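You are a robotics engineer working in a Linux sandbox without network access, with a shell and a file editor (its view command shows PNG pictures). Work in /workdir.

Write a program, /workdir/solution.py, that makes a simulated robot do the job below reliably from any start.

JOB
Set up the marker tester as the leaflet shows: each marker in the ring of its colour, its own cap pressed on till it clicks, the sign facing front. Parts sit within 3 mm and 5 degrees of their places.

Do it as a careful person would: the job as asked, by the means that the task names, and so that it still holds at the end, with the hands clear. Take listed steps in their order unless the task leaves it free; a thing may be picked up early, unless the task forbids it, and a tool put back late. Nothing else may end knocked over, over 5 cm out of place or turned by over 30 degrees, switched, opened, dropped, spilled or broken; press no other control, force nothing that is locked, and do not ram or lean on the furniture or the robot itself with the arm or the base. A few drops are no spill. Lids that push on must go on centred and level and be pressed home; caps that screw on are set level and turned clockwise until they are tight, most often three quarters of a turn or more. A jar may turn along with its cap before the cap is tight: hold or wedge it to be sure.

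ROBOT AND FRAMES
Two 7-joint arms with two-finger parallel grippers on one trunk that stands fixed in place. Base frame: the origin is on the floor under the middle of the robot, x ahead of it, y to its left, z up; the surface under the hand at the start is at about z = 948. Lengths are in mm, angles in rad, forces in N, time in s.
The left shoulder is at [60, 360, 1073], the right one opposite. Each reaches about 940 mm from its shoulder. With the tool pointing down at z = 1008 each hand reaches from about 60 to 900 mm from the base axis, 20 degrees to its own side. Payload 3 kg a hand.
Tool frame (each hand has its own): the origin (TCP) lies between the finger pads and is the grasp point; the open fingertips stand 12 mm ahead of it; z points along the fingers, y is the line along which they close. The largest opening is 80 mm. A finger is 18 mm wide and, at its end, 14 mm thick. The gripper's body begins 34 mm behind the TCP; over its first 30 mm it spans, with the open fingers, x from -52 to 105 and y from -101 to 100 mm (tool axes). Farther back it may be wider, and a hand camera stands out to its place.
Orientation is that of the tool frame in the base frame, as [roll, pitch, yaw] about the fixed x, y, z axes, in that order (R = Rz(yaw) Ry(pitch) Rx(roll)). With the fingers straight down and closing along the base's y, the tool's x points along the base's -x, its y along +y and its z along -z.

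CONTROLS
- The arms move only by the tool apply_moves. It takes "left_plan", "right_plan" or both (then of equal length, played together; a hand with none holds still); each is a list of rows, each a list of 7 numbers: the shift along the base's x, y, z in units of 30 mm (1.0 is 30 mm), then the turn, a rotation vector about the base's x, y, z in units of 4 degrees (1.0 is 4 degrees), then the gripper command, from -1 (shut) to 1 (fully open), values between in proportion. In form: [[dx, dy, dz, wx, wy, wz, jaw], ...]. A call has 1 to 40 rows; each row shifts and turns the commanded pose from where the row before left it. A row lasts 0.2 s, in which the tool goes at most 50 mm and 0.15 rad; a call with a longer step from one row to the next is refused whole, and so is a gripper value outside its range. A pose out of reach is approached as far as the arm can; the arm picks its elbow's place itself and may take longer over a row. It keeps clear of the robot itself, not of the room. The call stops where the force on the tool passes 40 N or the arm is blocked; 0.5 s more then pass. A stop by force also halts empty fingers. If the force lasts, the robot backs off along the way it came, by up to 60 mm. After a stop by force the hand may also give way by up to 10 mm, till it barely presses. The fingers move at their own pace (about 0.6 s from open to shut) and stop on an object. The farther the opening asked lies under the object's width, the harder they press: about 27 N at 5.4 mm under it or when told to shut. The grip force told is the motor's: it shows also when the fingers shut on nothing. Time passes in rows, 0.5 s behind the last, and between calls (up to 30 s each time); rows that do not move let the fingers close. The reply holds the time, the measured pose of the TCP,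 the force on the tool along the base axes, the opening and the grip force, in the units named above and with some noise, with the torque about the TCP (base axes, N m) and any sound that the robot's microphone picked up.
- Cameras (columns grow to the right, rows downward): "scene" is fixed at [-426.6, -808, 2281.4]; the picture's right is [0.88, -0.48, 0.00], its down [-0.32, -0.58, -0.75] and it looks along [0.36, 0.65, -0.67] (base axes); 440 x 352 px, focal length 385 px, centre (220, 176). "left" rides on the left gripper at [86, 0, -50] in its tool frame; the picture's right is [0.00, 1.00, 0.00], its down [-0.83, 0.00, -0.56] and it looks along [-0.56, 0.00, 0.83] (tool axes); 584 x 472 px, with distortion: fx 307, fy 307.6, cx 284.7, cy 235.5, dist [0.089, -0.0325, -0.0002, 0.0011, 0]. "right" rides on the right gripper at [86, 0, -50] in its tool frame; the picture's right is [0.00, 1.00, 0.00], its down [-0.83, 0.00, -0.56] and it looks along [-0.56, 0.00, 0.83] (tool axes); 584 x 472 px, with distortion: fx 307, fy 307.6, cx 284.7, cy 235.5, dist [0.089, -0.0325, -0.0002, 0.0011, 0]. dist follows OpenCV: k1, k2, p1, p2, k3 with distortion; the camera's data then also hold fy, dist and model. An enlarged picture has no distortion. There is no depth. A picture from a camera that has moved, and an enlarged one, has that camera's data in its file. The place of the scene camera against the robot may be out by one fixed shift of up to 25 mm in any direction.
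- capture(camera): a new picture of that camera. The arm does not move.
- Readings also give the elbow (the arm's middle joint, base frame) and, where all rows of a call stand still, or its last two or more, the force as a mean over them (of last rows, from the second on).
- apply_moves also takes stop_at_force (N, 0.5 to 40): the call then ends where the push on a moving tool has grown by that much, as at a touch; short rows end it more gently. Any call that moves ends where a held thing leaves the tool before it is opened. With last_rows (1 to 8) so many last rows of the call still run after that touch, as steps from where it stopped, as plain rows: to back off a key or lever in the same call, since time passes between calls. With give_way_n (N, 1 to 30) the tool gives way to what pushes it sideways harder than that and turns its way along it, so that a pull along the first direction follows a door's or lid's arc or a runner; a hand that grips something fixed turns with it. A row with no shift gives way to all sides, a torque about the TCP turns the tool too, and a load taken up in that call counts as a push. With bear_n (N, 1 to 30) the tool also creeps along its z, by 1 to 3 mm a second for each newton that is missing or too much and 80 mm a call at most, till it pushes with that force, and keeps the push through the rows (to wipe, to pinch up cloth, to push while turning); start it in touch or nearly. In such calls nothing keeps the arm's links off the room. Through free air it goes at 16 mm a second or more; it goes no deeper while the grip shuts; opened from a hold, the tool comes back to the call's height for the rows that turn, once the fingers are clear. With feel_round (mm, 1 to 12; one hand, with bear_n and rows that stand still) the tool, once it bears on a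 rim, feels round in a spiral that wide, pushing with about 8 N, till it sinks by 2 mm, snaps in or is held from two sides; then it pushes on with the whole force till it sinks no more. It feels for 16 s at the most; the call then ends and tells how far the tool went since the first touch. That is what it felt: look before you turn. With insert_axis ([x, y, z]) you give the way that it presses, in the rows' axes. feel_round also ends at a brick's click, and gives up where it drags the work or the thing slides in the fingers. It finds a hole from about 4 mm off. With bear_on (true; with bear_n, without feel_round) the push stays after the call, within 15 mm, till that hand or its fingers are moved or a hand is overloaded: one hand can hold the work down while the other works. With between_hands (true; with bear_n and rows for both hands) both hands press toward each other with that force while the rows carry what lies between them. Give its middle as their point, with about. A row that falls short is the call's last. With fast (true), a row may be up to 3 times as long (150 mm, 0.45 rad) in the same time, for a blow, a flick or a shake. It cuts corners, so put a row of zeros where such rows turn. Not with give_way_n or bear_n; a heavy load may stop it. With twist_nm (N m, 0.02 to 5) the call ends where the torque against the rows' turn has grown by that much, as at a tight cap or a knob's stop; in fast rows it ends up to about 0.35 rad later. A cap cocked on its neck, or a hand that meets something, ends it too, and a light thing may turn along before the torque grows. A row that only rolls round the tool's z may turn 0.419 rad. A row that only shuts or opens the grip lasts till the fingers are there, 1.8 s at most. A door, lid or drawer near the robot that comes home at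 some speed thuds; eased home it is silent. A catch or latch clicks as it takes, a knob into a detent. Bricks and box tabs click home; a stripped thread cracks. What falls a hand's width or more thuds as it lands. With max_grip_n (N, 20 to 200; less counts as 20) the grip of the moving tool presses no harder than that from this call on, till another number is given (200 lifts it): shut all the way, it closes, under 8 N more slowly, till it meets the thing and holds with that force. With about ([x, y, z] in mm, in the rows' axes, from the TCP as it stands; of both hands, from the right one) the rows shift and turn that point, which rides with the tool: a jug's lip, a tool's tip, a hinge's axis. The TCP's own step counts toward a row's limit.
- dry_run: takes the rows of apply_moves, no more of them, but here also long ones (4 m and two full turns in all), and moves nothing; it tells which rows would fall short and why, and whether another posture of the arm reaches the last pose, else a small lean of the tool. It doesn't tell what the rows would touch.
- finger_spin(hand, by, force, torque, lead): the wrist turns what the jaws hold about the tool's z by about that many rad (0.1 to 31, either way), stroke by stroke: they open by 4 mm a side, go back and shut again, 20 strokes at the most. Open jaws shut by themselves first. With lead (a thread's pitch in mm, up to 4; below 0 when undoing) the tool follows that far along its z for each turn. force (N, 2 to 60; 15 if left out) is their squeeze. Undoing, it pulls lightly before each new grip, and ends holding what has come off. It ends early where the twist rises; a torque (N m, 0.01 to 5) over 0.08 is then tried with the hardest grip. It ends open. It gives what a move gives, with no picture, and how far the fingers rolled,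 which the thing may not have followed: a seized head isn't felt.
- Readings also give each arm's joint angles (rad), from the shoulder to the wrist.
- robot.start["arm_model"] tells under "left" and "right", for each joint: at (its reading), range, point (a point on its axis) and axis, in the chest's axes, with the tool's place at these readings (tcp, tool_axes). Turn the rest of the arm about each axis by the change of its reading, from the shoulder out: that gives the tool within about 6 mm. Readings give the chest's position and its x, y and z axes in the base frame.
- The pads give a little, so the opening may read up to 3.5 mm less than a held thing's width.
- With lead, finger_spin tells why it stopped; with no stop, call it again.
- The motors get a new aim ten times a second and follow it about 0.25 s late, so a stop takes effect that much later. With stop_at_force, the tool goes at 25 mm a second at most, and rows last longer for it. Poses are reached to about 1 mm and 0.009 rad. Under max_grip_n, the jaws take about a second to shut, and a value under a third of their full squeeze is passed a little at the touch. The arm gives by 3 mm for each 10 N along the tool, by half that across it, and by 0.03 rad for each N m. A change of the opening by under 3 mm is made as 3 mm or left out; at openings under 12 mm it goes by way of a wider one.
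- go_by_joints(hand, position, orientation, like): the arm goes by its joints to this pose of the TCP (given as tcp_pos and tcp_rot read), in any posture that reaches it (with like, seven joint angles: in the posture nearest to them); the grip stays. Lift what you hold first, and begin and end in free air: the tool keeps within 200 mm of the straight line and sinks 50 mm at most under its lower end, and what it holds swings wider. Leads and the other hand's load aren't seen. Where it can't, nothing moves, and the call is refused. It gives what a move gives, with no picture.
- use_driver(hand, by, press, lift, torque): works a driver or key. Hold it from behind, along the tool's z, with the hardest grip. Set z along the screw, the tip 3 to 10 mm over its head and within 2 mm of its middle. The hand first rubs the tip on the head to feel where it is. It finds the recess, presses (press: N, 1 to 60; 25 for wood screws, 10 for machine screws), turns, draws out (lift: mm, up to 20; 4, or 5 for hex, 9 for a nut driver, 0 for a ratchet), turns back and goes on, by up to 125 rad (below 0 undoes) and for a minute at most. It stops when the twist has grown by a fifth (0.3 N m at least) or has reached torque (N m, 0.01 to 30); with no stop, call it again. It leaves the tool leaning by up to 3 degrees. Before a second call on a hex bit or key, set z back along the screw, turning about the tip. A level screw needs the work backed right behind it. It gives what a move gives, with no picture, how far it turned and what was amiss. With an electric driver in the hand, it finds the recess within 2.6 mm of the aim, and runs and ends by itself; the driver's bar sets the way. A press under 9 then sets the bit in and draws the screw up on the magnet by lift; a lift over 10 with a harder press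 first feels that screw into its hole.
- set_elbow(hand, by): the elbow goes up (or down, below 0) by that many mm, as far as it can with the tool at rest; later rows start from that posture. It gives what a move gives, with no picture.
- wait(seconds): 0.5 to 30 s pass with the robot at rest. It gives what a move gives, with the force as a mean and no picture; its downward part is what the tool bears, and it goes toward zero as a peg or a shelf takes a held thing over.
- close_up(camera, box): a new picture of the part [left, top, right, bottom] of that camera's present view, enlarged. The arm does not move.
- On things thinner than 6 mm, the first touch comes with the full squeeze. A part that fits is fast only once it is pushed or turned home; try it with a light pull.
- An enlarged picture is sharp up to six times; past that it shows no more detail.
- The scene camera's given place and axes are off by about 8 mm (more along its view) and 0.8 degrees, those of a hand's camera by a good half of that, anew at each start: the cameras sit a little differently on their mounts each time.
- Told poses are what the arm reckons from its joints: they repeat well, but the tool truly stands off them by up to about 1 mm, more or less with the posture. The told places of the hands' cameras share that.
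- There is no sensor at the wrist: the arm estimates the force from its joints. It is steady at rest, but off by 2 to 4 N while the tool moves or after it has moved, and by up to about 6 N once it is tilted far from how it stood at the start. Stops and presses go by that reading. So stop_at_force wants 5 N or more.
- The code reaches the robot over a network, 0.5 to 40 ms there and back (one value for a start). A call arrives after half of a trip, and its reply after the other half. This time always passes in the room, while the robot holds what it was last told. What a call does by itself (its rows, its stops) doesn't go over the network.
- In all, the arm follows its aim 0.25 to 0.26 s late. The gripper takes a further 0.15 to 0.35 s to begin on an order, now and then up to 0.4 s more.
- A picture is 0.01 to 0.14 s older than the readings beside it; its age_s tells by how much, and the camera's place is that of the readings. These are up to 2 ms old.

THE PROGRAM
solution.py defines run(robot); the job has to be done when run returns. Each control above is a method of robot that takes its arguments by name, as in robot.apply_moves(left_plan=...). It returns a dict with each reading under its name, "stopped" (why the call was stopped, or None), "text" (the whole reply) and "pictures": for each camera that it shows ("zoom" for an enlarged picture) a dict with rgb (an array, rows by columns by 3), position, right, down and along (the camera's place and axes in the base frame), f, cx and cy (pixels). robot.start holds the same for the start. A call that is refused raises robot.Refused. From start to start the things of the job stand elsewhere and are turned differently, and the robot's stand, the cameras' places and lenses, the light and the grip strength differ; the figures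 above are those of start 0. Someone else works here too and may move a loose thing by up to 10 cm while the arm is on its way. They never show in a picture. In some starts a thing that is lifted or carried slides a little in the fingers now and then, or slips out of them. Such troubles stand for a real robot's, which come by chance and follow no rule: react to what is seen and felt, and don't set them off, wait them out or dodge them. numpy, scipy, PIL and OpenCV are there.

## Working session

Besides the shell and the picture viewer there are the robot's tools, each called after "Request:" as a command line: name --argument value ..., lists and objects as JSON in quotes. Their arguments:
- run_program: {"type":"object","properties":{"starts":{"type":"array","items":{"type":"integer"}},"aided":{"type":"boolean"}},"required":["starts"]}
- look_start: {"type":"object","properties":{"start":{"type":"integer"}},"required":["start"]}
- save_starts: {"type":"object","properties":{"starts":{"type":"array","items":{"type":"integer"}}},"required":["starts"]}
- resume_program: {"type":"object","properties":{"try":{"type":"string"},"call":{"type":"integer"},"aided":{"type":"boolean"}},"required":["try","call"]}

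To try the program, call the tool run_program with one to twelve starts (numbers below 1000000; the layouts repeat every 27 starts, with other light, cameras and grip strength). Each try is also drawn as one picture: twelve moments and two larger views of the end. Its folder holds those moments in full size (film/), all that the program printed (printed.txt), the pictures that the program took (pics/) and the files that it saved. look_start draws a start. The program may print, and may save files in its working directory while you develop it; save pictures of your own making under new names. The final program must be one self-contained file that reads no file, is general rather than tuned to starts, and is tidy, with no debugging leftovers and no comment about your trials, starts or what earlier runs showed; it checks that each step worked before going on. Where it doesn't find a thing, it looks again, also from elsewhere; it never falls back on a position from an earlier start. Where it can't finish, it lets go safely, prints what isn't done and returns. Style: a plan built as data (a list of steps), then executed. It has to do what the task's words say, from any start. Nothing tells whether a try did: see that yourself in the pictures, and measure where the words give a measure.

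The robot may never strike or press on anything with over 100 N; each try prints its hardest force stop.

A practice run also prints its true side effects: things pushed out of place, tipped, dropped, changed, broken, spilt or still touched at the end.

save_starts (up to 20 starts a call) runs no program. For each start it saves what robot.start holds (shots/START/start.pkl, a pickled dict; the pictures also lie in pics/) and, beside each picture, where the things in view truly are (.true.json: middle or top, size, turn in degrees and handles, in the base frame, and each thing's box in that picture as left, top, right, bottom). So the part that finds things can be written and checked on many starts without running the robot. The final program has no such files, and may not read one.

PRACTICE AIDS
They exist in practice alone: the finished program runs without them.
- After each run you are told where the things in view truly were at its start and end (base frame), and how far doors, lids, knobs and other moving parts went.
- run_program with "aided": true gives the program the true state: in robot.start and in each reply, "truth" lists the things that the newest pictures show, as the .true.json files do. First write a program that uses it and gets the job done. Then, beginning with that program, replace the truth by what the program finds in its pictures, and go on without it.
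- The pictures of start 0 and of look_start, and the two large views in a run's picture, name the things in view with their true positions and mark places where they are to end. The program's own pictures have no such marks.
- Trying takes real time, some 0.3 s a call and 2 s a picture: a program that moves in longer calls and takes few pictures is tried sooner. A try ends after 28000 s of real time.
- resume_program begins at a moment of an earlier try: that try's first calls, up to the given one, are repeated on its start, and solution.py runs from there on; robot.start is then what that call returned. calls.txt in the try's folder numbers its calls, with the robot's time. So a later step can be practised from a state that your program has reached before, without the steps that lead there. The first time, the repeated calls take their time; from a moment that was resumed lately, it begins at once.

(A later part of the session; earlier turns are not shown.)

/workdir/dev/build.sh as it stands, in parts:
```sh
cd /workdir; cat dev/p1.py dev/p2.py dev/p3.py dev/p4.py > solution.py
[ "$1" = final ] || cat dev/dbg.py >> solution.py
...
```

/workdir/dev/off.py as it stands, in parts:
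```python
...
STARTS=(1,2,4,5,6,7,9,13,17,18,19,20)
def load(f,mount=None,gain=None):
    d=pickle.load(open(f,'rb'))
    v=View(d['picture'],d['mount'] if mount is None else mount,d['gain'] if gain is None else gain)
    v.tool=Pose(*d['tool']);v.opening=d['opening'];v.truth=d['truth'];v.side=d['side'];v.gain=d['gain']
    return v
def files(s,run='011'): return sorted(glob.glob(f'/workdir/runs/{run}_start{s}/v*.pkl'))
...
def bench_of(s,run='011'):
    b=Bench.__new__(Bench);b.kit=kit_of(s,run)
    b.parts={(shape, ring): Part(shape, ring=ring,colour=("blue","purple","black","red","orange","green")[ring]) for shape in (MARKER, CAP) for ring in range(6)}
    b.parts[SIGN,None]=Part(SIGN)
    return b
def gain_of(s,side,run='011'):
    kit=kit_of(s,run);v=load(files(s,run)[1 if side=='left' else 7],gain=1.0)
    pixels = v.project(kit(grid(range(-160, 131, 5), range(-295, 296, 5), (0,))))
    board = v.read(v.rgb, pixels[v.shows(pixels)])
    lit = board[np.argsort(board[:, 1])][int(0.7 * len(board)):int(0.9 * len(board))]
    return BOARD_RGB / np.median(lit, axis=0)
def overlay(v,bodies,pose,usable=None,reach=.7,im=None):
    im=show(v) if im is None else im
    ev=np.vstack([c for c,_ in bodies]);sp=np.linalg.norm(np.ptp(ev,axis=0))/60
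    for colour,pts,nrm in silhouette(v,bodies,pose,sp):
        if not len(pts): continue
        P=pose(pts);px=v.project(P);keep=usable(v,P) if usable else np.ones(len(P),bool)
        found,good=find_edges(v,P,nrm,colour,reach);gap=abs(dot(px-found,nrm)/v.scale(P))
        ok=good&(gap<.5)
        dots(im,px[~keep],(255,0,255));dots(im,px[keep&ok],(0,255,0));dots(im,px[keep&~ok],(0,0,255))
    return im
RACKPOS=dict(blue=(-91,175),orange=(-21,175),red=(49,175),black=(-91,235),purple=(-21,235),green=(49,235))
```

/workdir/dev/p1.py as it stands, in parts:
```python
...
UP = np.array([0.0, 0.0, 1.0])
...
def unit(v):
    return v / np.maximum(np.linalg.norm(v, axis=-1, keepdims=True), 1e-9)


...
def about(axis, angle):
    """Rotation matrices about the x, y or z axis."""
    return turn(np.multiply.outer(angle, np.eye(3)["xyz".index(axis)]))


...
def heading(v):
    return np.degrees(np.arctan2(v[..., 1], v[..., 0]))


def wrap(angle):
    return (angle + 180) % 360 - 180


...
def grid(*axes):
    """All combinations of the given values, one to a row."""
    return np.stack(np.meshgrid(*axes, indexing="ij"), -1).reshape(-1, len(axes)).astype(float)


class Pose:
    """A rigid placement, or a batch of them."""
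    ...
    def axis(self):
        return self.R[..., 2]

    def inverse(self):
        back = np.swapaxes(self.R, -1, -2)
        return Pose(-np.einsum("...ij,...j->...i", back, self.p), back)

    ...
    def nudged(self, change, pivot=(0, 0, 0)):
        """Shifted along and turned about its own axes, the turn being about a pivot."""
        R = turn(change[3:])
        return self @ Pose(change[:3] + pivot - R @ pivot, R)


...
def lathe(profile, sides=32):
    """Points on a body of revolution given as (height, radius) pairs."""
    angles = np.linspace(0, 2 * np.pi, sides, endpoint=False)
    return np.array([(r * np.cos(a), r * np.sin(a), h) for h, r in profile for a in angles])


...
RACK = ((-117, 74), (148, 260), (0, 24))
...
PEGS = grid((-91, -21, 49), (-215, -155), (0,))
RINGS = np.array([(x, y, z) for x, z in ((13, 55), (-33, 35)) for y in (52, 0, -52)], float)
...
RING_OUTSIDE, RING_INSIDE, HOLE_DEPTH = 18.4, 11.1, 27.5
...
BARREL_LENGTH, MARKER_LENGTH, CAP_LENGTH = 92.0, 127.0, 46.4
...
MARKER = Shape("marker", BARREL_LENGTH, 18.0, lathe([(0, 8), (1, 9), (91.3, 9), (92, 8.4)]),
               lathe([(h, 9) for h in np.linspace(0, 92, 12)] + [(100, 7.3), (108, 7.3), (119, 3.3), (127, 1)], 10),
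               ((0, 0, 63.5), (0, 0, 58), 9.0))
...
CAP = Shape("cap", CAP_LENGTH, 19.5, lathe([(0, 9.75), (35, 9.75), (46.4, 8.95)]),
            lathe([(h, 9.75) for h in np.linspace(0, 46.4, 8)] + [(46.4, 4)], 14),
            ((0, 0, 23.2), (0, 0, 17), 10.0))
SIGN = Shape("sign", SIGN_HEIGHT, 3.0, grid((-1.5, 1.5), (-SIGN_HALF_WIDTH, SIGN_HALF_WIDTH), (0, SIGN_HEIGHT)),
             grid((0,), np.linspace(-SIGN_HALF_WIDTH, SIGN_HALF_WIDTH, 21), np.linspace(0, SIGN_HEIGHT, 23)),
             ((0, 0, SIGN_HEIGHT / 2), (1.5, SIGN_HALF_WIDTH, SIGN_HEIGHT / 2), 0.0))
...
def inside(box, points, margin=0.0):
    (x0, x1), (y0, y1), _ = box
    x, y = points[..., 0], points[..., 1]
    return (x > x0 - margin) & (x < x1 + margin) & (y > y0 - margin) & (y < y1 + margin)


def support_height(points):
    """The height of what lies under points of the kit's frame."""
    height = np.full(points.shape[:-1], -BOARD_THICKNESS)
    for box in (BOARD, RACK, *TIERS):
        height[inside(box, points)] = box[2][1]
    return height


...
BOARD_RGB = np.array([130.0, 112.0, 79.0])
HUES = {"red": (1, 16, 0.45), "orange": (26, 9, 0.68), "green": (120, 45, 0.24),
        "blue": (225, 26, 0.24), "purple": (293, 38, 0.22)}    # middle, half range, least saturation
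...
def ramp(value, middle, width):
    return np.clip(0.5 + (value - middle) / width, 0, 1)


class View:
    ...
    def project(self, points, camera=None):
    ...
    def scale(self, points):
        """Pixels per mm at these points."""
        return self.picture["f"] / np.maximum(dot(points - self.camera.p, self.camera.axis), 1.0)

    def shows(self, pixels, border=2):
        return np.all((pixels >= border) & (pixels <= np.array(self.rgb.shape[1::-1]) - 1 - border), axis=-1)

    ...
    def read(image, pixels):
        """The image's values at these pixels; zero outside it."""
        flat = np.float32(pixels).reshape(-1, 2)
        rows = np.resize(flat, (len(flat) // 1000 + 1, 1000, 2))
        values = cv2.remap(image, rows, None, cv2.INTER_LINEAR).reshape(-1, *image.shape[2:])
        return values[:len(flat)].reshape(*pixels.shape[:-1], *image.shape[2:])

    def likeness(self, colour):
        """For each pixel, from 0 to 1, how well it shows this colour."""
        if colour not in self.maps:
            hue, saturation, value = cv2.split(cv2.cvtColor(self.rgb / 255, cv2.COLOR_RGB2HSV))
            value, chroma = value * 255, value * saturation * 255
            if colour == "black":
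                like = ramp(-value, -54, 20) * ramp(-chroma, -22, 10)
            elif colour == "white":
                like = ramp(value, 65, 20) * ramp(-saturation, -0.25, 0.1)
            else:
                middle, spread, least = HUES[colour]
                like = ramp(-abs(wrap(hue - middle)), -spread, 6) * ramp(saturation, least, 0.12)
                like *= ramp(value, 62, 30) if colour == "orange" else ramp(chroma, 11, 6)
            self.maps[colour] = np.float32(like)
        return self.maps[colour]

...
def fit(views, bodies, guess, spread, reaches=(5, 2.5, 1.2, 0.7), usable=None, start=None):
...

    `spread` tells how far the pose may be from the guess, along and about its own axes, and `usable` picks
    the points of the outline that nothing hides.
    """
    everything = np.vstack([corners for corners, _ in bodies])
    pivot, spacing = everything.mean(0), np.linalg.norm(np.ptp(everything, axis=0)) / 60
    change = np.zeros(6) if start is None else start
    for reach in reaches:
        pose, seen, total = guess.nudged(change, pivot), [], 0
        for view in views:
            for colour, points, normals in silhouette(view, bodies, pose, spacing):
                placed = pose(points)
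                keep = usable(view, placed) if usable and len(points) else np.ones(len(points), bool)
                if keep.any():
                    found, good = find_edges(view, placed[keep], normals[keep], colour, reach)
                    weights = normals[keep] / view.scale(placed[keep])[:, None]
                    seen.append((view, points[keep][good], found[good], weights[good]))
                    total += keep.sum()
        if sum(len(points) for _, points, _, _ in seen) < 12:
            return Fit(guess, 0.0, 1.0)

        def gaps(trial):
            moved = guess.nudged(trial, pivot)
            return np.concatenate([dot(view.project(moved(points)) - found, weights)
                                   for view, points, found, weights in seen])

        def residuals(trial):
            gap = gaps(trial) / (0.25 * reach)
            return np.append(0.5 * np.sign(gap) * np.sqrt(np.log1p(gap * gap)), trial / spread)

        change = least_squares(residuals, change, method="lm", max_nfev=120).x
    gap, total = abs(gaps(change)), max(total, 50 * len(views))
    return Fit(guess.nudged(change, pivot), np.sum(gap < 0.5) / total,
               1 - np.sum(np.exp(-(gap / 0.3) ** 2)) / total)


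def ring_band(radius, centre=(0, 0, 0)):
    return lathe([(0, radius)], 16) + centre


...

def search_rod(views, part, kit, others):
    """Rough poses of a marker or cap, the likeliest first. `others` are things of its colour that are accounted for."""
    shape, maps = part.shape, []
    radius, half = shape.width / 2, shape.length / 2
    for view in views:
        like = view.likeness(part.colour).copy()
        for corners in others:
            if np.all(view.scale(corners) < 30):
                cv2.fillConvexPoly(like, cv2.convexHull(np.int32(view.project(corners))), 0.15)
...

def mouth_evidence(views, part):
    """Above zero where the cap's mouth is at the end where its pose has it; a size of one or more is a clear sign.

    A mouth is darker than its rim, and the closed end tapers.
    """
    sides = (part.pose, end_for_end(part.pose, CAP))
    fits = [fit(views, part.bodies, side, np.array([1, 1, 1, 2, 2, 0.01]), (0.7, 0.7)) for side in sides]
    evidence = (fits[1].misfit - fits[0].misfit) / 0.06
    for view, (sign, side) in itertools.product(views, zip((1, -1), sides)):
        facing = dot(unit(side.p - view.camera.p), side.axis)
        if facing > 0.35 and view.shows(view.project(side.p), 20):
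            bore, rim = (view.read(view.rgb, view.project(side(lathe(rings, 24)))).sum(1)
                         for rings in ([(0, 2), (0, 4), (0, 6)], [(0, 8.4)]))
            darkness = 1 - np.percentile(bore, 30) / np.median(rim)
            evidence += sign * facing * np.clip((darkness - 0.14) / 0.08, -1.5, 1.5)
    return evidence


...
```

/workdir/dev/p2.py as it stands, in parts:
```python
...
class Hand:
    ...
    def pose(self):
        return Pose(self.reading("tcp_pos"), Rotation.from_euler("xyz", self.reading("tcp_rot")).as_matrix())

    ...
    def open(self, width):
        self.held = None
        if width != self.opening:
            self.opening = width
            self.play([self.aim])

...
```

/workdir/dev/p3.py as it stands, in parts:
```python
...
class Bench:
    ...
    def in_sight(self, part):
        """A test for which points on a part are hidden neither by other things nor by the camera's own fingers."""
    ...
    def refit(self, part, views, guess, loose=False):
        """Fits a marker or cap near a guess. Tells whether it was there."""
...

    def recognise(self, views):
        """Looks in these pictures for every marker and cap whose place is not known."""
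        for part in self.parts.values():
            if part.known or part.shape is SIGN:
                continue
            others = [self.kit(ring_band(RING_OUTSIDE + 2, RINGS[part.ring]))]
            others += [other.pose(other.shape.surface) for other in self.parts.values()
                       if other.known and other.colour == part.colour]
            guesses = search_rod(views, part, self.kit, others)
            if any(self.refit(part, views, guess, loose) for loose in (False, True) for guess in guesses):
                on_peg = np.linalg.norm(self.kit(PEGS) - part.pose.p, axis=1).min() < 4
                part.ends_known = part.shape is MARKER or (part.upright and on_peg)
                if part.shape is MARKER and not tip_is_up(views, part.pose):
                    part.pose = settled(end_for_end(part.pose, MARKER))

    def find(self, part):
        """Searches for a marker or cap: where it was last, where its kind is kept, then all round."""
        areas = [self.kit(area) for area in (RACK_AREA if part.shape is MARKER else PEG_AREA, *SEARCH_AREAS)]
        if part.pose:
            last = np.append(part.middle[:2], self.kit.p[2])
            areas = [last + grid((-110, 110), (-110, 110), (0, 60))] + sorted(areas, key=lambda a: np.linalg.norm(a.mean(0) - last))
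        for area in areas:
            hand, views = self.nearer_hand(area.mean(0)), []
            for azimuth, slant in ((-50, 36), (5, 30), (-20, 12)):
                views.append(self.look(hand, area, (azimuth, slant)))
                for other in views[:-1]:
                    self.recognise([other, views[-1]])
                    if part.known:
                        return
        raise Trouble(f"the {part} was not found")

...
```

View /tmp/m.png

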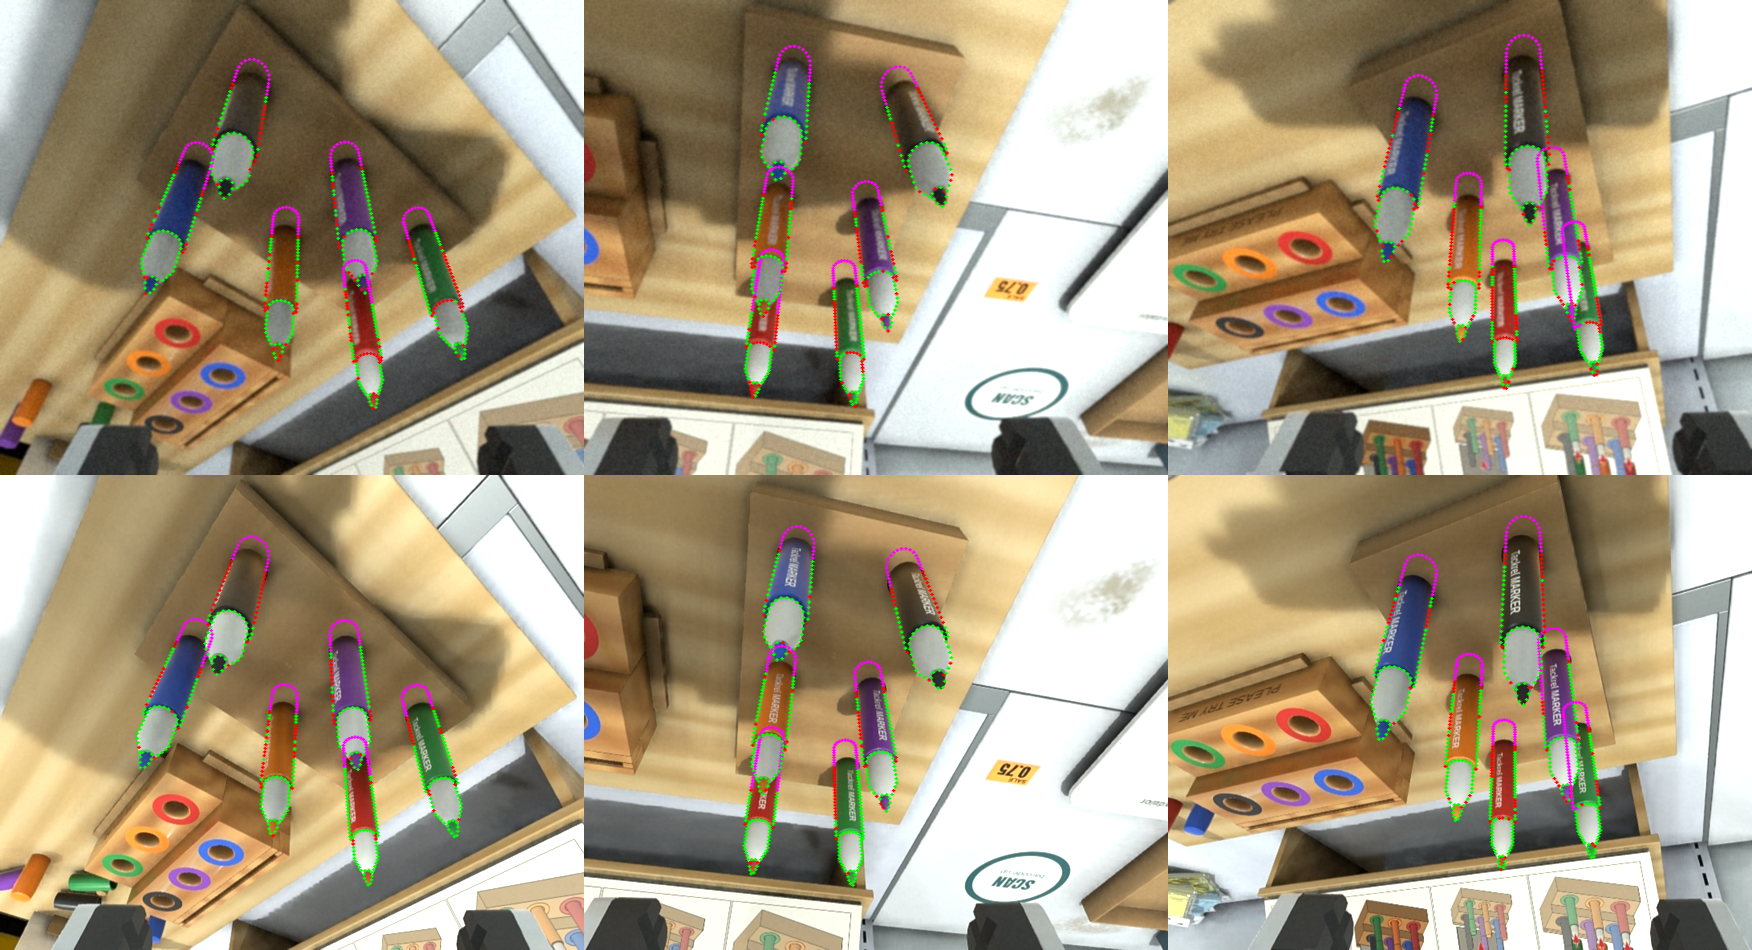

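```bash
cd /workdir && python3 - <<'E'
p=open('dev/p1.py').read()
p=p.replace("weights = normals[keep] / view.scale(placed[keep])[:, None]","weights = normals[keep] / (view.scale(placed[keep])[:, None] + 1.3)")
open('dev/p1.py','w').write(p)
p=open('dev/off.py').read()
p=p.replace("/v.scale(P))","/(v.scale(P)+1.3))")
open('dev/off.py','w').write(p)
E
cat > /tmp/t2.py <<'E'
import os;os.environ['OMP_NUM_THREADS']='1';os.environ['OPENBLAS_NUM_THREADS']='1'
exec(open('/workdir/dev/off.py').read())
cv2.setNumThreads(1)
_fit=fit;Q=[]
def fit(*a,**k):
    r=_fit(*a,**k);Q.append(round(r.quality,2));return r
def err(part,truth):
    name='tester marker' if part.shape is MARKER else 'marker cap'
    mid=part.pose((0,0,63.5)) if part.shape is MARKER else part.middle
    t=min((t for t in truth if t['name']==name),key=lambda t:np.linalg.norm(t['centre']-mid))
    lying=t['tilt']>10
    return '%s%s'%(mid-t['centre'],' L dh%.0f'%((heading(part.pose.axis)-t['yaw']-90+90)%180-90) if lying or not part.upright else ' t%.0f'%np.degrees(np.arccos(part.pose.axis[2])))
for s in map(int,sys.argv[1:]):
    b=bench_of(s);fs=files(s)
    gl,gr=gain_of(s,'left'),gain_of(s,'right')
    L=[load(f,gain=gl) for f in fs[-3:]];R=[load(f,gain=gr) for f in fs[15:18]]
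    truth=sum((v.truth for v in L+R),[])
    for vs in ([L[0],L[2]],R[:2]):
        t=time.time();Q.clear();b.recognise(vs)
        print(s,'%.1fs'%(time.time()-t),Q)
    for p in b.parts.values():
        if p.shape is not SIGN: print('   ',p,err(p,truth) if p.known else 'MISSING',end=';')
    print()
E
python3 /tmp/t2.py 1 2 4 5 6 7 > /tmp/a.txt & python3 /tmp/t2.py 9 13 17 18 19 20 > /tmp/b.txt; wait; cat /tmp/a.txt /tmp/b.txt | sed 's/  */ /g; s/ marker/M/g; s/ cap/C/g'
```

```text
1 1.9s [np.float64(0.8), np.float64(0.77), np.float64(0.26), np.float64(0.31), np.float64(0.83), np.float64(0.72), np.float64(0.53), np.float64(0.16), np.float64(0.15), np.float64(0.47), np.float64(0.17), np.float64(0.17), np.float64(0.32), np.float64(0.2), np.float64(0.4), np.float64(0.83)]
1 2.6s [np.float64(0.24), np.float64(0.23), np.float64(0.15), np.float64(0.31), np.float64(0.32), np.float64(0.19), np.float64(0.32), np.float64(0.12), np.float64(0.12), np.float64(0.37), np.float64(0.12), np.float64(0.1), np.float64(0.86), np.float64(0.88), np.float64(0.68), np.float64(0.73), np.float64(0.86)]
 blueM [-0.6 -0.5 1. ] t0; purpleM [ 0.2 -0.8 0.9] t0; blackM MISSING; redM [-0.2 -0.9 1.1] t0; orangeM [-0.1 -1.1 1.1] t1; greenM MISSING; blueC [-1.1 0.1 0.4] L dh-0; purpleC [-0.1 -0.1 0.2] t0; blackC [0.8 1. 0.4] L dh-2; redC [ 0.4 -0.4 1.4] L dh-1; orangeC [ 18. 162.7 18. ] L dh90; greenC [-0.1 -0.3 0.3] t1;
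2 1.5s [np.float64(0.77), np.float64(0.69), np.float64(0.64), np.float64(0.78), np.float64(0.69), np.float64(0.82), np.float64(0.13), np.float64(0.37), np.float64(0.25), np.float64(0.14), np.float64(0.38), np.float64(0.2)]
2 0.8s [np.float64(0.74), np.float64(0.82), np.float64(0.78), np.float64(0.91), np.float64(0.74), np.float64(0.92)]
 blueM [-0.1 0.6 -0.4] t0; purpleM [ 0.1 1.3 -0. ] t1; blackM [-0.1 -0.3 -0.3] t1; redM [1.3 0.4 0.1] t0; orangeM [ 0.9 0.3 -0.2] t1; greenM [ 1.7 0.7 -0.1] t1; blueC [-2. 0.7 -0.7] L dh1; purpleC [-1. 0.5 -0.4] t0; blackC [-0.8 0.2 -0.7] t1; redC [-0.8 0.4 -1.2] t1; orangeC [-0.7 -0.1 -0.3] t0; greenC [-1. 0.3 -1. ] t0;
4 2.4s [np.float64(0.82), np.float64(0.73), np.float64(0.19), np.float64(0.22), np.float64(0.74), np.float64(0.69), np.float64(0.79), np.float64(0.19), np.float64(0.17), np.float64(0.27), np.float64(0.24), np.float64(0.24), np.float64(0.47), np.float64(0.25), np.float64(0.21), np.float64(0.03), np.float64(0.13), 0.0, np.float64(0.15), np.float64(0.15), np.float64(0.14), np.float64(0.19), np.float64(0.19), np.float64(0.36), np.float64(0.76)]
4 1.5s [np.float64(0.37), np.float64(0.1), np.float64(0.11), np.float64(0.34), np.float64(0.11), np.float64(0.11), np.float64(0.91), np.float64(0.84), np.float64(0.81), np.float64(0.83), np.float64(0.89)]
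 blueM [-0.9 -0.6 1.7] t1; purpleM [-0.4 -0.4 1.7] t0; blackM MISSING; redM [-0. -1.5 1.9] t1; orangeM [-0.4 -1.3 1.7] t1; greenM [ 0.2 -1.3 1.7] t1; blueC [-0.4 -0.9 0.4] t2; purpleC [-0.4 -1. 0.9] L dh-0; blackC [-0.7 -0.9 0.6] t1; redC [-0.9 -0.8 0.9] L dh-1; orangeC [ 17.2 159.4 19.1] L dh89; greenC [-0.5 -0.9 0.3] t1;
5 1.4s [np.float64(0.75), np.float64(0.74), np.float64(0.16), np.float64(0.23), np.float64(0.86), np.float64(0.73), np.float64(0.34), np.float64(0.34), np.float64(0.43), np.float64(0.18), np.float64(0.43), np.float64(0.84)]
5 1.9s [np.float64(0.35), np.float64(0.11), np.float64(0.11), np.float64(0.4), np.float64(0.12), np.float64(0.12), np.float64(0.34), np.float64(0.11), np.float64(0.08), np.float64(0.32), np.float64(0.13), np.float64(0.11), np.float64(0.66), np.float64(0.85), np.float64(0.77), np.float64(0.61), np.float64(0.8)]
 blueM [-0.5 1. 0.5] t0; purpleM [-0.3 0.7 0.4] t0; blackM MISSING; redM [-0.5 0.2 0.5] t0; orangeM [-0.4 0.3 0.6] t1; greenM MISSING; blueC [ 0.8 -0.2 -0.4] L dh-0; purpleC [ 0.3 -0. -0.6] t0; blackC [ 0.2 -0.4 -0.6] t1; redC [-0.2 -0.4 -0.4] L dh-1; orangeC [ 17. 162.1 18. ] L dh-90; greenC [ 0.5 -0.3 -0.8] t1;
6 1.7s [np.float64(0.86), np.float64(0.73), np.float64(0.69), np.float64(0.86), np.float64(0.74), np.float64(0.83), np.float64(0.34), np.float64(0.28), np.float64(0.3), np.float64(0.44), np.float64(0.54), np.float64(0.49), np.float64(0.35), np.float64(0.19), np.float64(0.11), np.float64(0.79)]
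6 0.8s [np.float64(0.91), np.float64(0.82), np.float64(0.72), np.float64(0.92), np.float64(0.87)]
 blueM [-0.2 -0.1 0.3] t0; purpleM [-0.1 -0.3 0.4] t0; blackM [0.8 0.1 0.2] t1; redM [-0. -1.2 0.4] t1; orangeM [-0.1 -1. 0.5] t1; greenM [ 0.4 -1.2 0.4] t1; blueC [ 0.1 -0.6 -1.5] t1; purpleC [-0.3 0. 0.7] L dh0; blackC [-0.6 -0.7 -0.6] t1; redC [-0.2 -0.8 -1.4] t1; orangeC [ 25.4 142.1 31.5] L dh37; greenC [-0.1 -1. 0.7] L dh1;
7 2.6s [np.float64(0.83), np.float64(0.73), np.float64(0.13), np.float64(0.26), np.float64(0.81), np.float64(0.75), np.float64(0.81), np.float64(0.4), np.float64(0.43), np.float64(0.08), np.float64(0.47), np.float64(0.47), np.float64(0.19), np.float64(0.3), np.float64(0.19), np.float64(0.11), np.float64(0.24), np.float64(0.19), np.float64(0.12), np.float64(0.23), np.float64(0.3), np.float64(0.3), np.float64(0.54), np.float64(0.5), np.float64(0.53), np.float64(0.28), np.float64(0.18), np.float64(0.41), np.float64(0.79)]
7 1.4s [np.float64(0.36), np.float64(0.1), np.float64(0.13), np.float64(0.37), np.float64(0.12), np.float64(0.13), np.float64(0.74), np.float64(0.82), np.float64(0.78), np.float64(0.87), np.float64(0.79)]
 blueM [-0.5 0.1 0.8] t0; purpleM [-0.6 0.3 0.9] t0; blackM MISSING; redM [ 0.1 -0.3 0.9] t0; orangeM [-0.9 -0.2 0.8] t1; greenM [-0. -0.3 0.8] t1; blueC [-1.7 0.8 1. ] L dh0; purpleC [ 0.1 0.4 -0. ] L dh1; blackC [-0.6 0.2 -0.2] t0; redC [-0.7 0.3 -0.5] t1; orangeC [ 35.6 168. 31.4] L dh-19; greenC [-0.1 0.2 -0. ] L dh-0;
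9 1.4s [np.float64(0.68), np.float64(0.66), np.float64(0.74), np.float64(0.82), np.float64(0.84), np.float64(0.21), np.float64(0.14), np.float64(0.12), np.float64(0.16), np.float64(0.11), np.float64(0.18)]
9 1.9s [np.float64(0.22), np.float64(0.16), np.float64(0.15), np.float64(0.28), np.float64(0.2), np.float64(0.27), np.float64(0.74), np.float64(0.7), np.float64(0.71), np.float64(0.89), np.float64(0.84), np.float64(0.86)]
 blueM [-0.1 -0.8 0.9] t0; purpleM [-0.1 0. 1.2] t0; blackM MISSING; redM [ 1. -0.8 1.1] t0; orangeM [ 0.6 -1.2 1. ] t1; greenM [ 0.6 -0.4 1.1] t0; blueC [ 0.9 -0.7 0.4] L dh1; purpleC [ 1. -0. 0.4] L dh-0; blackC [ 0.2 -0.8 0.4] L dh-0; redC [ 0.5 -0.7 0.3] t1; orangeC [ 0.1 -0.7 0.4] t1; greenC [ 0.2 -0.8 0.4] t1;
13 1.6s [np.float64(0.84), np.float64(0.75), np.float64(0.1), np.float64(0.1), np.float64(0.83), np.float64(0.82), np.float64(0.25), np.float64(0.09), np.float64(0.31), np.float64(0.09), np.float64(0.13), np.float64(0.46), np.float64(0.23), np.float64(0.5), np.float64(0.6)]
13 2.1s [np.float64(0.3), np.float64(0.06), np.float64(0.09), np.float64(0.35), np.float64(0.12), np.float64(0.13), np.float64(0.26), np.float64(0.08), np.float64(0.09), np.float64(0.36), np.float64(0.09), np.float64(0.1), np.float64(0.87), np.float64(0.91), np.float64(0.82), np.float64(0.86), np.float64(0.88)]
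 blueM [-0.2 -1. 0.3] t1; purpleM [-0.3 -0.6 0.2] t0; blackM MISSING; redM [ 0.6 -1.2 0.3] t1; orangeM [-0.3 -1.1 0.4] t1; greenM MISSING; blueC [-0.2 0.8 -0.1] L dh-0; purpleC [-0.8 -0.1 -0.1] L dh-0; blackC [-0.6 -0.1 -1.2] t0; redC [-0.2 0.3 -1.5] t1; orangeC [ 17.9 158.7 18.5] L dh-90; greenC [-0.8 0.2 -1.2] t0;
17 1.7s [np.float64(0.8), np.float64(0.8), np.float64(0.69), np.float64(0.85), np.float64(0.84), np.float64(0.87), np.float64(0.23), np.float64(0.24), 0.0, np.float64(0.24), np.float64(0.23), 0.0, np.float64(0.13), np.float64(0.21), np.float64(0.38), np.float64(0.54), np.float64(0.21), np.float64(0.7)]
17 0.7s [np.float64(0.62), np.float64(0.79), np.float64(0.85), np.float64(0.89), np.float64(0.93)]
 blueM [-0.1 -0.2 0.7] t0; purpleM [ 0.3 -0.4 0.8] t0; blackM [-0.2 -0.3 0.6] t0; redM [ 0.8 -1. 0.7] t0; orangeM [ 0.3 -1. 0.7] t1; greenM [ 1.4 -0.9 0.7] t1; blueC [ 0.6 -1.9 0.1] L dh-1; purpleC [-0.8 -0.3 0.1] L dh-0; blackC [-0.8 -0.7 0.2] t1; redC [-0.7 -0.9 0. ] t1; orangeC [-53.2 119.6 30.8] L dh-47; greenC [-0.5 -0.7 0.1] t0;
18 1.7s [np.float64(0.79), np.float64(0.84), np.float64(0.84), np.float64(0.78), np.float64(0.89), np.float64(0.38), np.float64(0.36), np.float64(0.21), np.float64(0.41), np.float64(0.46), np.float64(0.24), np.float64(0.33), np.float64(0.27), np.float64(0.42), np.float64(0.2), np.float64(0.4), np.float64(0.8)]
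18 1.4s [np.float64(0.33), np.float64(0.29), np.float64(0.3), np.float64(0.31), np.float64(0.29), np.float64(0.36), np.float64(0.91), np.float64(0.73), np.float64(0.79), np.float64(0.91), np.float64(0.8)]
 blueM [-0.5 -0.3 0.8] t0; purpleM [ 0.2 -0.9 0.8] t1; blackM MISSING; redM [-0.4 -1. 0.8] t0; orangeM [-0.5 -0.9 0.9] t0; greenM [-0. -1.1 0.9] t0; blueC [ 0.2 -1.1 -0.6] t1; purpleC [0.7 0.9 0.9] L dh1; blackC [ 0.6 -1.1 -0.1] L dh1; redC [-0.1 -1.2 -0.4] t1; orangeC [ 31.3 150.8 31.6] L dh47; greenC [ 0.1 -0.9 0.9] L dh2;
19 1.2s [np.float64(0.77), np.float64(0.73), np.float64(0.27), np.float64(0.31), np.float64(0.88), np.float64(0.78), np.float64(0.57), np.float64(0.4), np.float64(0.48), np.float64(0.19), np.float64(0.79)]
19 2.3s [np.float64(0.33), np.float64(0.11), np.float64(0.09), np.float64(0.35), np.float64(0.11), np.float64(0.08), np.float64(0.25), np.float64(0.24), np.float64(0.12), np.float64(0.27), np.float64(0.25), np.float64(0.14), np.float64(0.91), np.float64(0.81), np.float64(0.92), np.float64(0.76)]
 blueM [-0.4 -0.4 0.7] t0; purpleM [-0.3 -0.7 0.6] t0; blackM MISSING; redM [-0.5 -1. 0.5] t0; orangeM [-0.8 -0.8 0.7] t1; greenM MISSING; blueC [ 0.4 -0.5 -0.7] t1; purpleC [ 0.5 -0.6 -0.5] L dh-1; blackC [ -0.1 389.3 23.8] t1; redC [ 0.5 -0.7 -0.7] t1; orangeC [-53.2 162.6 18.3] L dh-90; greenC [ 1.1 -1. -0.5] L dh-1;
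20 2.0s [np.float64(0.84), np.float64(0.73), np.float64(0.75), np.float64(0.8), np.float64(0.74), np.float64(0.77), np.float64(0.34), np.float64(0.33), np.float64(0.31), np.float64(0.37), np.float64(0.36), np.float64(0.31), np.float64(0.14), np.float64(0.19), np.float64(0.42), np.float64(0.15), np.float64(0.18), np.float64(0.31)]
20 0.8s [np.float64(0.85), np.float64(0.76), np.float64(0.67), np.float64(0.88), np.float64(0.7), np.float64(0.86)]
 blueM [ 0.1 -1.1 -1.4] t1; purpleM [ 0.9 -1.2 -1.7] t1; blackM [ 0.9 -0.7 -1.7] t0; redM [ 1.9 -2.5 -1.4] t1; orangeM [ 1. -2.2 -1.4] t1; greenM [ 1.5 -1.5 -1.8] t1; blueC [-0.6 -0.1 -3.1] t1; purpleC [-1.1 -0.4 -1.7] t1; blackC [-0. -0.8 -1.7] L dh2; redC [-0.4 -0.2 -3.4] t1; orangeC [-0.9 0.4 -1.7] L dh1; greenC [-0.7 -0.3 -2.8] t1;
```

```bash
cd /workdir && cat > /tmp/t3.py <<'E'
exec(open('/workdir/dev/off.py').read())
rows=[]
for s in (1,19):
    b=bench_of(s);fs=files(s)
    gl=gain_of(s,'left')
    L=[load(f,gain=gl) for f in fs[-3:]];vs=[L[0],L[2]]
    b.recognise(vs);p=b.parts[CAP,4];print(b.kit.inverse()(p.middle))
    ims=[overlay(v,p.bodies,p.pose,b.in_sight(p)) for v in vs]
    ims+=[cv2.cvtColor(np.uint8(255*vs[1].likeness(c)),cv2.COLOR_GRAY2BGR) for c in ('orange','black')]
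    rows.append(np.hstack([cv2.resize(i,(490,398)) for i in ims]))
cv2.imwrite('/tmp/m.png',np.vstack(rows))
E
python3 /tmp/t3.py
```

```text
[-2.9  8.  40.3]
[-4.   7.9 41.6]
```

View /tmp/m.png

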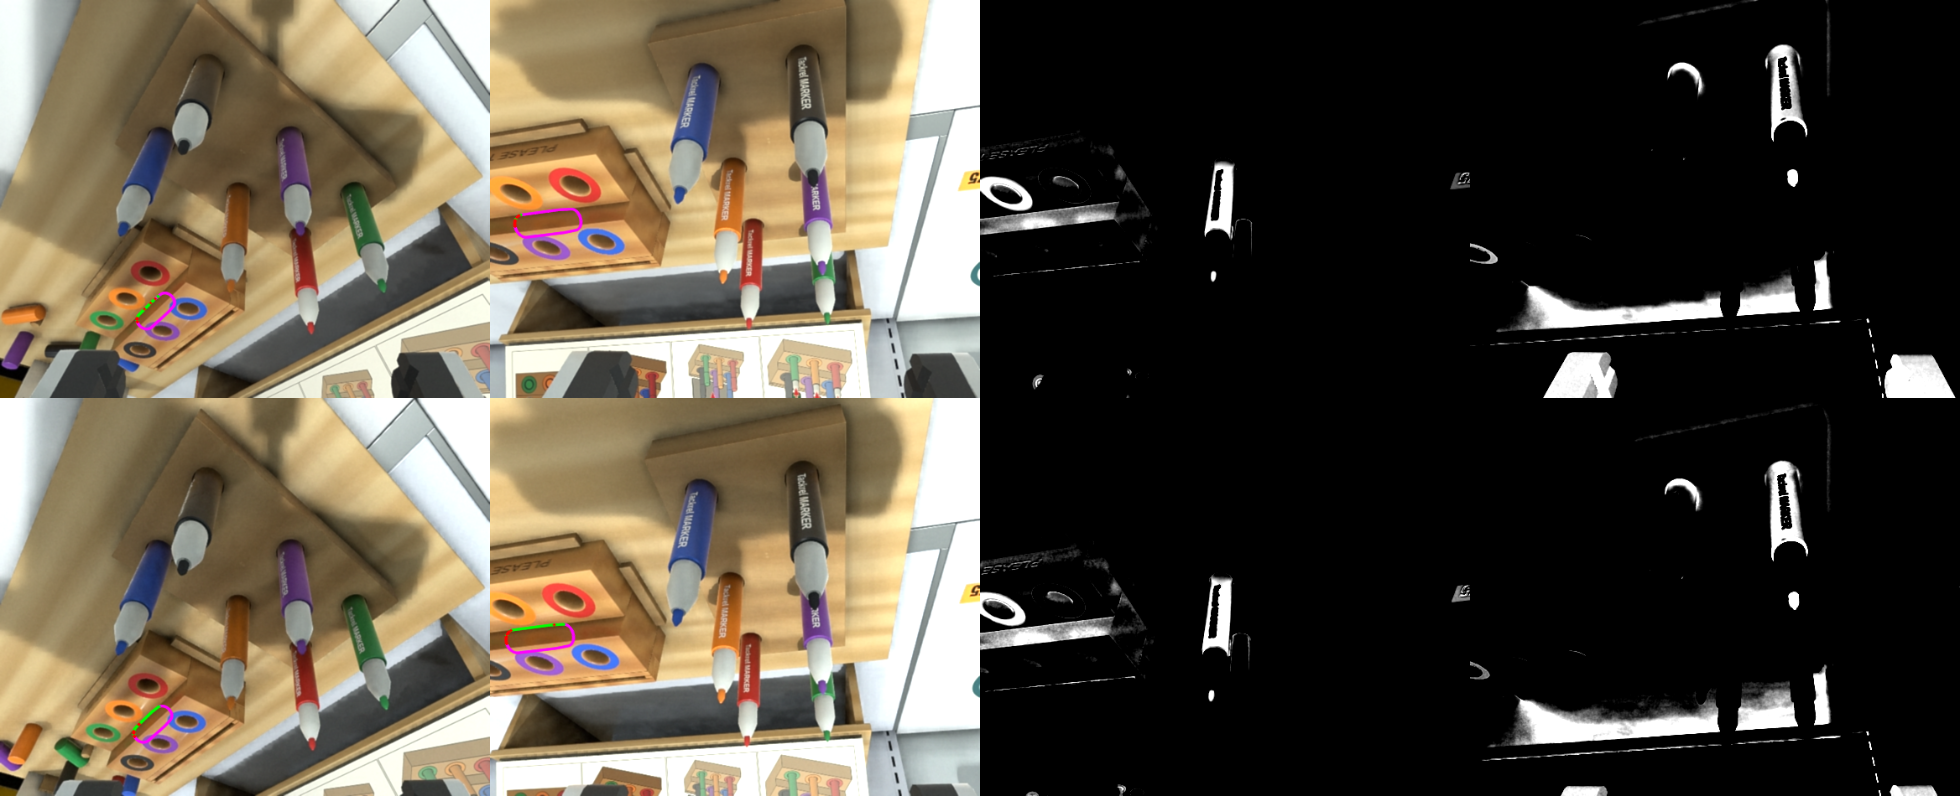

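```bash
cd /workdir && cat > /tmp/t4.py <<'E'
exec(open('/workdir/dev/off.py').read())
from collections import defaultdict
D=defaultdict(list)
for s in STARTS:
    b=bench_of(s);fs=files(s)
    gl=gain_of(s,'left');gr=gain_of(s,'right')
    for f in fs[-3:]:
        v=load(f,gain=gl)
        for c,xy in RACKPOS.items():
            m=b.parts[MARKER,0];foot=b.kit((*xy,0));ray=unit(v.camera.p-foot);ac=unit(np.cross(ray,UP));fr=np.cross(UP,ac)
            P=np.array([foot+h*UP+t*ac+np.sqrt(81-t*t)*fr for h in range(40,90,3) for t in (-7,-6,6,7)])
            if c in('blue','black','orange'): D['M'+c].append(v.read(v.rgb,v.project(P)))
            if c in('blue','black'): D['neck'].append(v.read(v.rgb,v.project(foot+lathe([(100,3),(106,3)],6))))
        P=b.kit(grid((-10,),range(-80,80,3),range(38,53,2)));px=v.project(P);D['riser'].append(v.read(v.rgb,px[v.shows(px)]))
        P=b.kit(grid((-58,),range(-80,80,3),range(10,33,2)));px=v.project(P);D['front'].append(v.read(v.rgb,px[v.shows(px)]))
        P=b.kit(grid(range(-110,-30,3),range(195,215,3),(24,)));px=v.project(P);D['rack'].append(v.read(v.rgb,px[v.shows(px)]))
    R=[load(f,gain=gr) for f in fs[15:18]]
    for i in range(6):
        b.parts[MARKER,i].known=True;b.parts[MARKER,i].pose=b.kit@Pose((*RACKPOS[b.parts[MARKER,i].colour],0))
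    b.recognise(R[:2])
    for i in range(6):
        p=b.parts[CAP,i]
        if p.known:
            for v in R:
                P=p.pose(lathe([(h,7) for h in range(6,42,4)],8));px=v.project(P[b.in_sight(p)(v,P)]);D['C'+p.colour].append(v.read(v.rgb,px[v.shows(px)]))
for k,x in D.items():
    x=np.vstack(x);h,s_,v_=cv2.cvtColor(x[None]/255,cv2.COLOR_RGB2HSV)[0].T
    q=[3,10,25,50,75,90,97]
    print(k.ljust(8),'H',np.percentile(wrap(h-100)+100,q).round(),'S',np.percentile(s_*100,q).round(),'V',np.percentile(v_*255,q).round(),'C',np.percentile(v_*s_*255,q).round())
E
python3 /tmp/t4.py
```

```text
Mblue    H [-44. 225. 228. 233. 240. 251. 266.] S [ 8. 12. 22. 34. 46. 54. 59.] V [ 54.  63.  73.  85.  98. 111. 129.] C [ 7. 11. 17. 28. 39. 47. 55.]
neck     H [ 79.  88.  99. 112. 122. 131. 142.] S [4. 4. 5. 5. 6. 6. 7.] V [101. 106. 113. 121. 131. 139. 159.] C [4. 5. 6. 6. 7. 7. 9.]
Morange  H [25. 26. 27. 27. 28. 28. 29.] S [40. 51. 70. 77. 80. 83. 84.] V [ 75.  84.  96. 111. 129. 142. 158.] C [ 48.  57.  66.  79.  95. 109. 120.]
Mblack   H [32. 34. 35. 37. 39. 41. 45.] S [15. 20. 27. 36. 42. 47. 50.] V [ 39.  44.  51.  59.  71. 107. 126.] C [10. 13. 16. 21. 26. 31. 38.]
riser    H [25. 27. 28. 29. 31. 34. 36.] S [59. 63. 66. 68. 70. 73. 75.] V [ 69.  78.  85.  93. 102. 112. 119.] C [47. 52. 57. 64. 70. 76. 82.]
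front    H [31. 31. 32. 33. 34. 35. 35.] S [49. 52. 55. 58. 61. 64. 66.] V [ 67.  76.  87. 102. 122. 141. 157.] C [41. 46. 52. 60. 68. 76. 82.]
rack     H [ 34.  35.  35.  36.  37.  53. 112.] S [ 5. 11. 43. 45. 47. 49. 51.] V [ 61.  69.  76.  84.  97. 125. 143.] C [ 5.  9. 33. 37. 41. 48. 66.]
Cblue    H [222. 222. 223. 224. 226. 229. 232.] S [39. 48. 57. 67. 72. 74. 75.] V [ 43.  50.  61.  83. 110. 127. 137.] C [19. 25. 35. 55. 77. 90. 97.]
Cpurple  H [-77. -69. -29. 273. 275. 277. 279.] S [29. 35. 44. 54. 58. 60. 61.] V [ 55.  62.  74.  93. 108. 119. 134.] C [20. 24. 37. 49. 57. 63. 69.]
Cblack   H [ 14.  32.  36.  40. 157. 206. 228.] S [ 1.  3.  5. 31. 42. 47. 51.] V [21. 23. 25. 29. 34. 44. 54.] C [ 0.  1.  2.  8. 12. 14. 19.]
Cred     H [ 2.  2.  3.  7.  9. 10. 12.] S [67. 71. 74. 79. 81. 83. 85.] V [ 54.  59.  66.  77.  94. 120. 138.] C [42. 47. 53. 61. 71. 85. 98.]
Corange  H [24. 25. 26. 27. 27. 28. 28.] S [53. 64. 74. 79. 81. 83. 84.] V [ 74.  85.  98. 120. 143. 164. 181.] C [ 58.  67.  77.  89. 104. 115. 126.]
Cgreen   H [ 94. 103. 111. 127. 134. 136. 136.] S [41. 47. 52. 55. 62. 65. 66.] V [ 39.  47.  60.  72.  87.  98. 110.] C [22. 25. 31. 39. 51. 58. 64.]
```

```bash
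cd /workdir && python3 - <<'E'
p=open('dev/p1.py').read()
p=p.replace('"orange": (26, 9, 0.68)','"orange": (26, 8, 0.7)')
p=p.replace('''                like = ramp(-value, -54, 20) * ramp(-chroma, -22, 10)
''','''                mirrors_wood = abs(hue - 37) < 15
                like = ramp(-value, -58, 20) * ramp(-chroma, np.where(mirrors_wood, -28, -19), 10)
''')
old=p[p.index('def search_rod('):p.index('def mouth_evidence(')]
new='''def rod_pattern(part):
    """What a picture of a rod should and should not show: colour, weight, places along it and to its sides."""
    length, radius = part.shape.length, part.shape.width / 2
    body, beside = length * np.linspace(0.1, 0.9, 5), (-radius - 4, radius + 4)
    pattern = [(part.colour, 1.0, grid(body, (-0.7 * radius, 0, 0.7 * radius))), (part.colour, -0.6, grid(body, beside))]
    if part.shape is CAP:
        return pattern + [(part.colour, -0.3, grid((-11, length + 11), (0,)))]
    return pattern + [("white", 0.6, grid((98, 107), (-4, 4))), ("white", -0.3, grid((100, 112), beside)),
                      ("white", -0.3, grid((70, 80), (-6, 6))), (part.colour, 0.3, grid((120, 123), (0,)))]


def search_rod(views, part, kit, others):
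    """Rough poses of a marker or cap, the likeliest first. `others` are things of its colour that are accounted for."""
    maps = [{colour: view.likeness(colour).copy() for colour in (part.colour, "white")} for view in views]
    for (view, like), corners in itertools.product(zip(views, maps), others):
        if np.all(view.scale(corners) < 30):
            cv2.fillConvexPoly(like[part.colour], cv2.convexHull(np.int32(view.project(corners))), 0.15)
    spots = grid(np.arange(-290, 150, 3), np.arange(-420, 420, 3), (0,))
    floor, anchor = support_height(spots), 0.85 * BARREL_LENGTH if part.shape is MARKER else CAP_LENGTH / 2
    yaws = range(0, 360 if part.shape is MARKER else 180, 10)
    options = [(floor + part.shape.width / 2, [about("z", yaw) @ about("y", 90) for yaw in yaws]),
               (np.where(inside(RACK, spots) & (part.shape is MARKER), 0, floor) + anchor, [np.eye(3)])]
    found = []
    for height, turns in options:
        anchors = kit(spots + np.outer(height, UP))
        pixels = [view.project(anchors) for view in views]
        lit = np.prod([(view.read(cv2.blur(like[part.colour], (9, 9)), at) + 0.1) * view.shows(at)
                       for view, like, at in zip(views, maps, pixels)], 0) ** (1 / len(views))
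        anchors = anchors[np.argsort(-lit)[:min(1200, np.sum(lit > 0.2))]]
        for R in turns if len(anchors) else ():
            axis, score = R[:, 2], 0
            for (view, like), (colour, weight, places) in itertools.product(zip(views, maps), rod_pattern(part)):
                across = unit(np.cross(anchors - view.camera.p, axis))
                points = anchors + (places[:, :1, None] - anchor) * axis + places[:, 1:, None] * across
                score += weight * view.read(like[colour], view.project(points)).mean(0) / len(views)
            found.append((score.max(), Pose(anchors[score.argmax()] - anchor * axis, R)))
    return [pose for score, pose in sorted(found, key=lambda item: -item[0])[:3] if score > 0.3]


'''
p=p.replace(old,new)
p=p.replace("pose, seen, total = guess.nudged(change, pivot), [], 0","pose, seen, total, whole = guess.nudged(change, pivot), [], 0, 0")
p=p.replace('''                    total += keep.sum()
''','''                total, whole = total + keep.sum(), whole + len(keep)
''')
p=p.replace("max(total, 50 * len(views))","max(total, 0.6 * whole, 50 * len(views))")
open('dev/p1.py','w').write(p)
p=open('dev/p3.py').read()
old=p[p.index('    def recognise(self'):p.index('    def find(self')]
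new='''    def recognise(self, part, views):
        """Looks for a marker or cap in these pictures. Tells whether it is there."""
        others = [self.kit(ring_band(RING_OUTSIDE + 2, RINGS[part.ring]))]
        others += [other.pose(other.shape.surface) for other in self.parts.values()
                   if other.known and other.colour == part.colour]
        guesses = search_rod(views, part, self.kit, others)
        if any(self.refit(part, views, guess, loose) for loose in (False, True) for guess in guesses):
            on_peg = np.linalg.norm(self.kit(PEGS) - part.pose.p, axis=1).min() < 5
            part.ends_known = part.shape is MARKER or (part.upright and on_peg)
        return part.known

'''
p=p.replace(old,new)
p=p.replace('''                for other in views[:-1]:
                    self.recognise([other, views[-1]])
                    if part.known:
                        return
''','''                if any(self.recognise(part, [other, views[-1]]) for other in views[:-1]):
                    return
''')
open('dev/p3.py','w').write(p)
p=open('/tmp/t2.py').read()
p=p.replace("Q.append(round(r.quality,2))","Q.append(int(100*r.quality))")
p=p.replace('''    for vs in ([L[0],L[2]],R[:2]):
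        t=time.time();Q.clear();b.recognise(vs)
''','''    for vs,sh in (([L[0],L[2]],MARKER),(R[:2],CAP)):
        t=time.time();Q.clear()
        for _ in range(2):
          for i in range(6):
            if not b.parts[sh,i].known: b.recognise(b.parts[sh,i],vs)
''')
p=p.replace("        if p.shape is not SIGN: print('   ',p,err(p,truth) if p.known else 'MISSING',end=';')","        if p.shape is not SIGN and (not p.known or p.shape is CAP and not p.upright or abs(np.array(eval(err(p,truth).split(']')[0].replace('[','').strip().replace('  ',' ').replace('  ',' ').replace(' ',',')))).max()>2): print('   ',p,err(p,truth) if p.known else 'MISSING',end=';')")
open('/tmp/t2.py','w').write(p)
E
python3 /tmp/t2.py 1 2 4 5 6 7 > /tmp/a.txt & python3 /tmp/t2.py 9 13 17 18 19 20 > /tmp/b.txt; wait; cat /tmp/a.txt /tmp/b.txt | sed 's/  */ /g; s/ marker/M/g; s/ cap/C/g'
```

```text
1 1.5s [83, 72, 78, 83, 69, 81]
1 1.0s [85, 88, 69, 72, 68, 85]
 blueC [-1.1 0.1 0.4] L dh0; blackC [0.8 1. 0.4] L dh-2; redC [ 0.5 -0.5 1.4] L dh-1; orangeC [-0.8 -0.1 1.4] L dh-0;
2 1.3s [76, 67, 67, 74, 67, 77]
2 0.8s [72, 81, 77, 90, 69, 91]
 greenM [ 2.6 0.5 -0. ] t1; blueC [-2. 0.7 -0.7] L dh1;
4 1.5s [78, 79, 67, 76, 66, 84]
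4 0.8s [90, 83, 81, 82, 81, 88]
 purpleC [-0.3 -1.1 0.9] L dh-0; redC [-0.9 -0.8 0.9] L dh-1;
5 1.4s [79, 76, 75, 85, 64, 80]
5 0.9s [64, 87, 76, 63, 72, 80]
 blueC [ 0.8 -0.2 -0.4] L dh-1; redC [-0.2 -0.4 -0.4] L dh-1;
6 1.5s [84, 74, 70, 86, 73, 82]
6 0.8s [90, 82, 74, 90, 79, 85]
 purpleC [-0.3 0.1 0.7] L dh0; orangeC [-0.8 -0.3 0.7] L dh-1; greenC [-0.1 -1. 0.7] L dh1;
7 1.5s [82, 70, 71, 81, 74, 83]
7 0.9s [74, 82, 81, 86, 82, 79]
 blueC [-1.8 0.8 1. ] L dh-0; purpleC [ 0.1 0.4 -0. ] L dh1; greenC [-0.2 0.3 -0. ] L dh-0;
9 1.6s [72, 69, 71, 74, 75, 77]
9 1.0s [72, 72, 71, 88, 76, 85]
 blueC [ 1. -0.7 0.4] L dh2; purpleC [1. 0. 0.4] L dh-0; blackC [ 0.3 -0.8 0.4] L dh-0;
13 1.3s [83, 78, 72, 83, 82, 76]
13 0.8s [87, 88, 82, 86, 85, 86]
 blueC [-0.2 0.8 -0.1] L dh-0; purpleC [-0.9 -0.1 -0.1] L dh-0;
17 1.4s [80, 78, 78, 84, 79, 82]
17 0.9s [64, 76, 87, 88, 21, 86, 93]
 blueC [ 0.5 -1.8 0.1] L dh-1; purpleC [-0.8 -0.1 0.1] L dh-0;
18 1.4s [78, 80, 69, 83, 81, 88]
18 0.8s [90, 70, 77, 91, 85, 79]
 purpleC [0.6 0.5 0.9] L dh1; blackC [ 0.6 -1.1 -0.1] L dh1; greenC [ 0.1 -0.9 0.9] L dh2;
19 1.4s [81, 70, 78, 86, 64, 77]
19 0.9s [91, 81, 85, 92, 79, 76]
 purpleC [ 0.5 -0.6 -0.5] L dh-1; greenC [ 1.1 -1. -0.5] L dh-1;
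20 1.5s [83, 71, 79, 80, 67, 80]
20 0.8s [85, 76, 68, 87, 68, 86]
 redM [ 1.9 -2.5 -1.4] t1; orangeM [ 1.1 -2.3 -1.3] t1; greenM [ 3.2 -2.4 -1.8] t2; blueC [-0.6 -0.1 -3.1] t1; blackC [-0. -0.8 -1.7] L dh2; redC [-0.4 -0.2 -3.4] t1; orangeC [-0.9 0.4 -1.7] L dh1; greenC [-0.7 -0.3 -2.8] t1;
```

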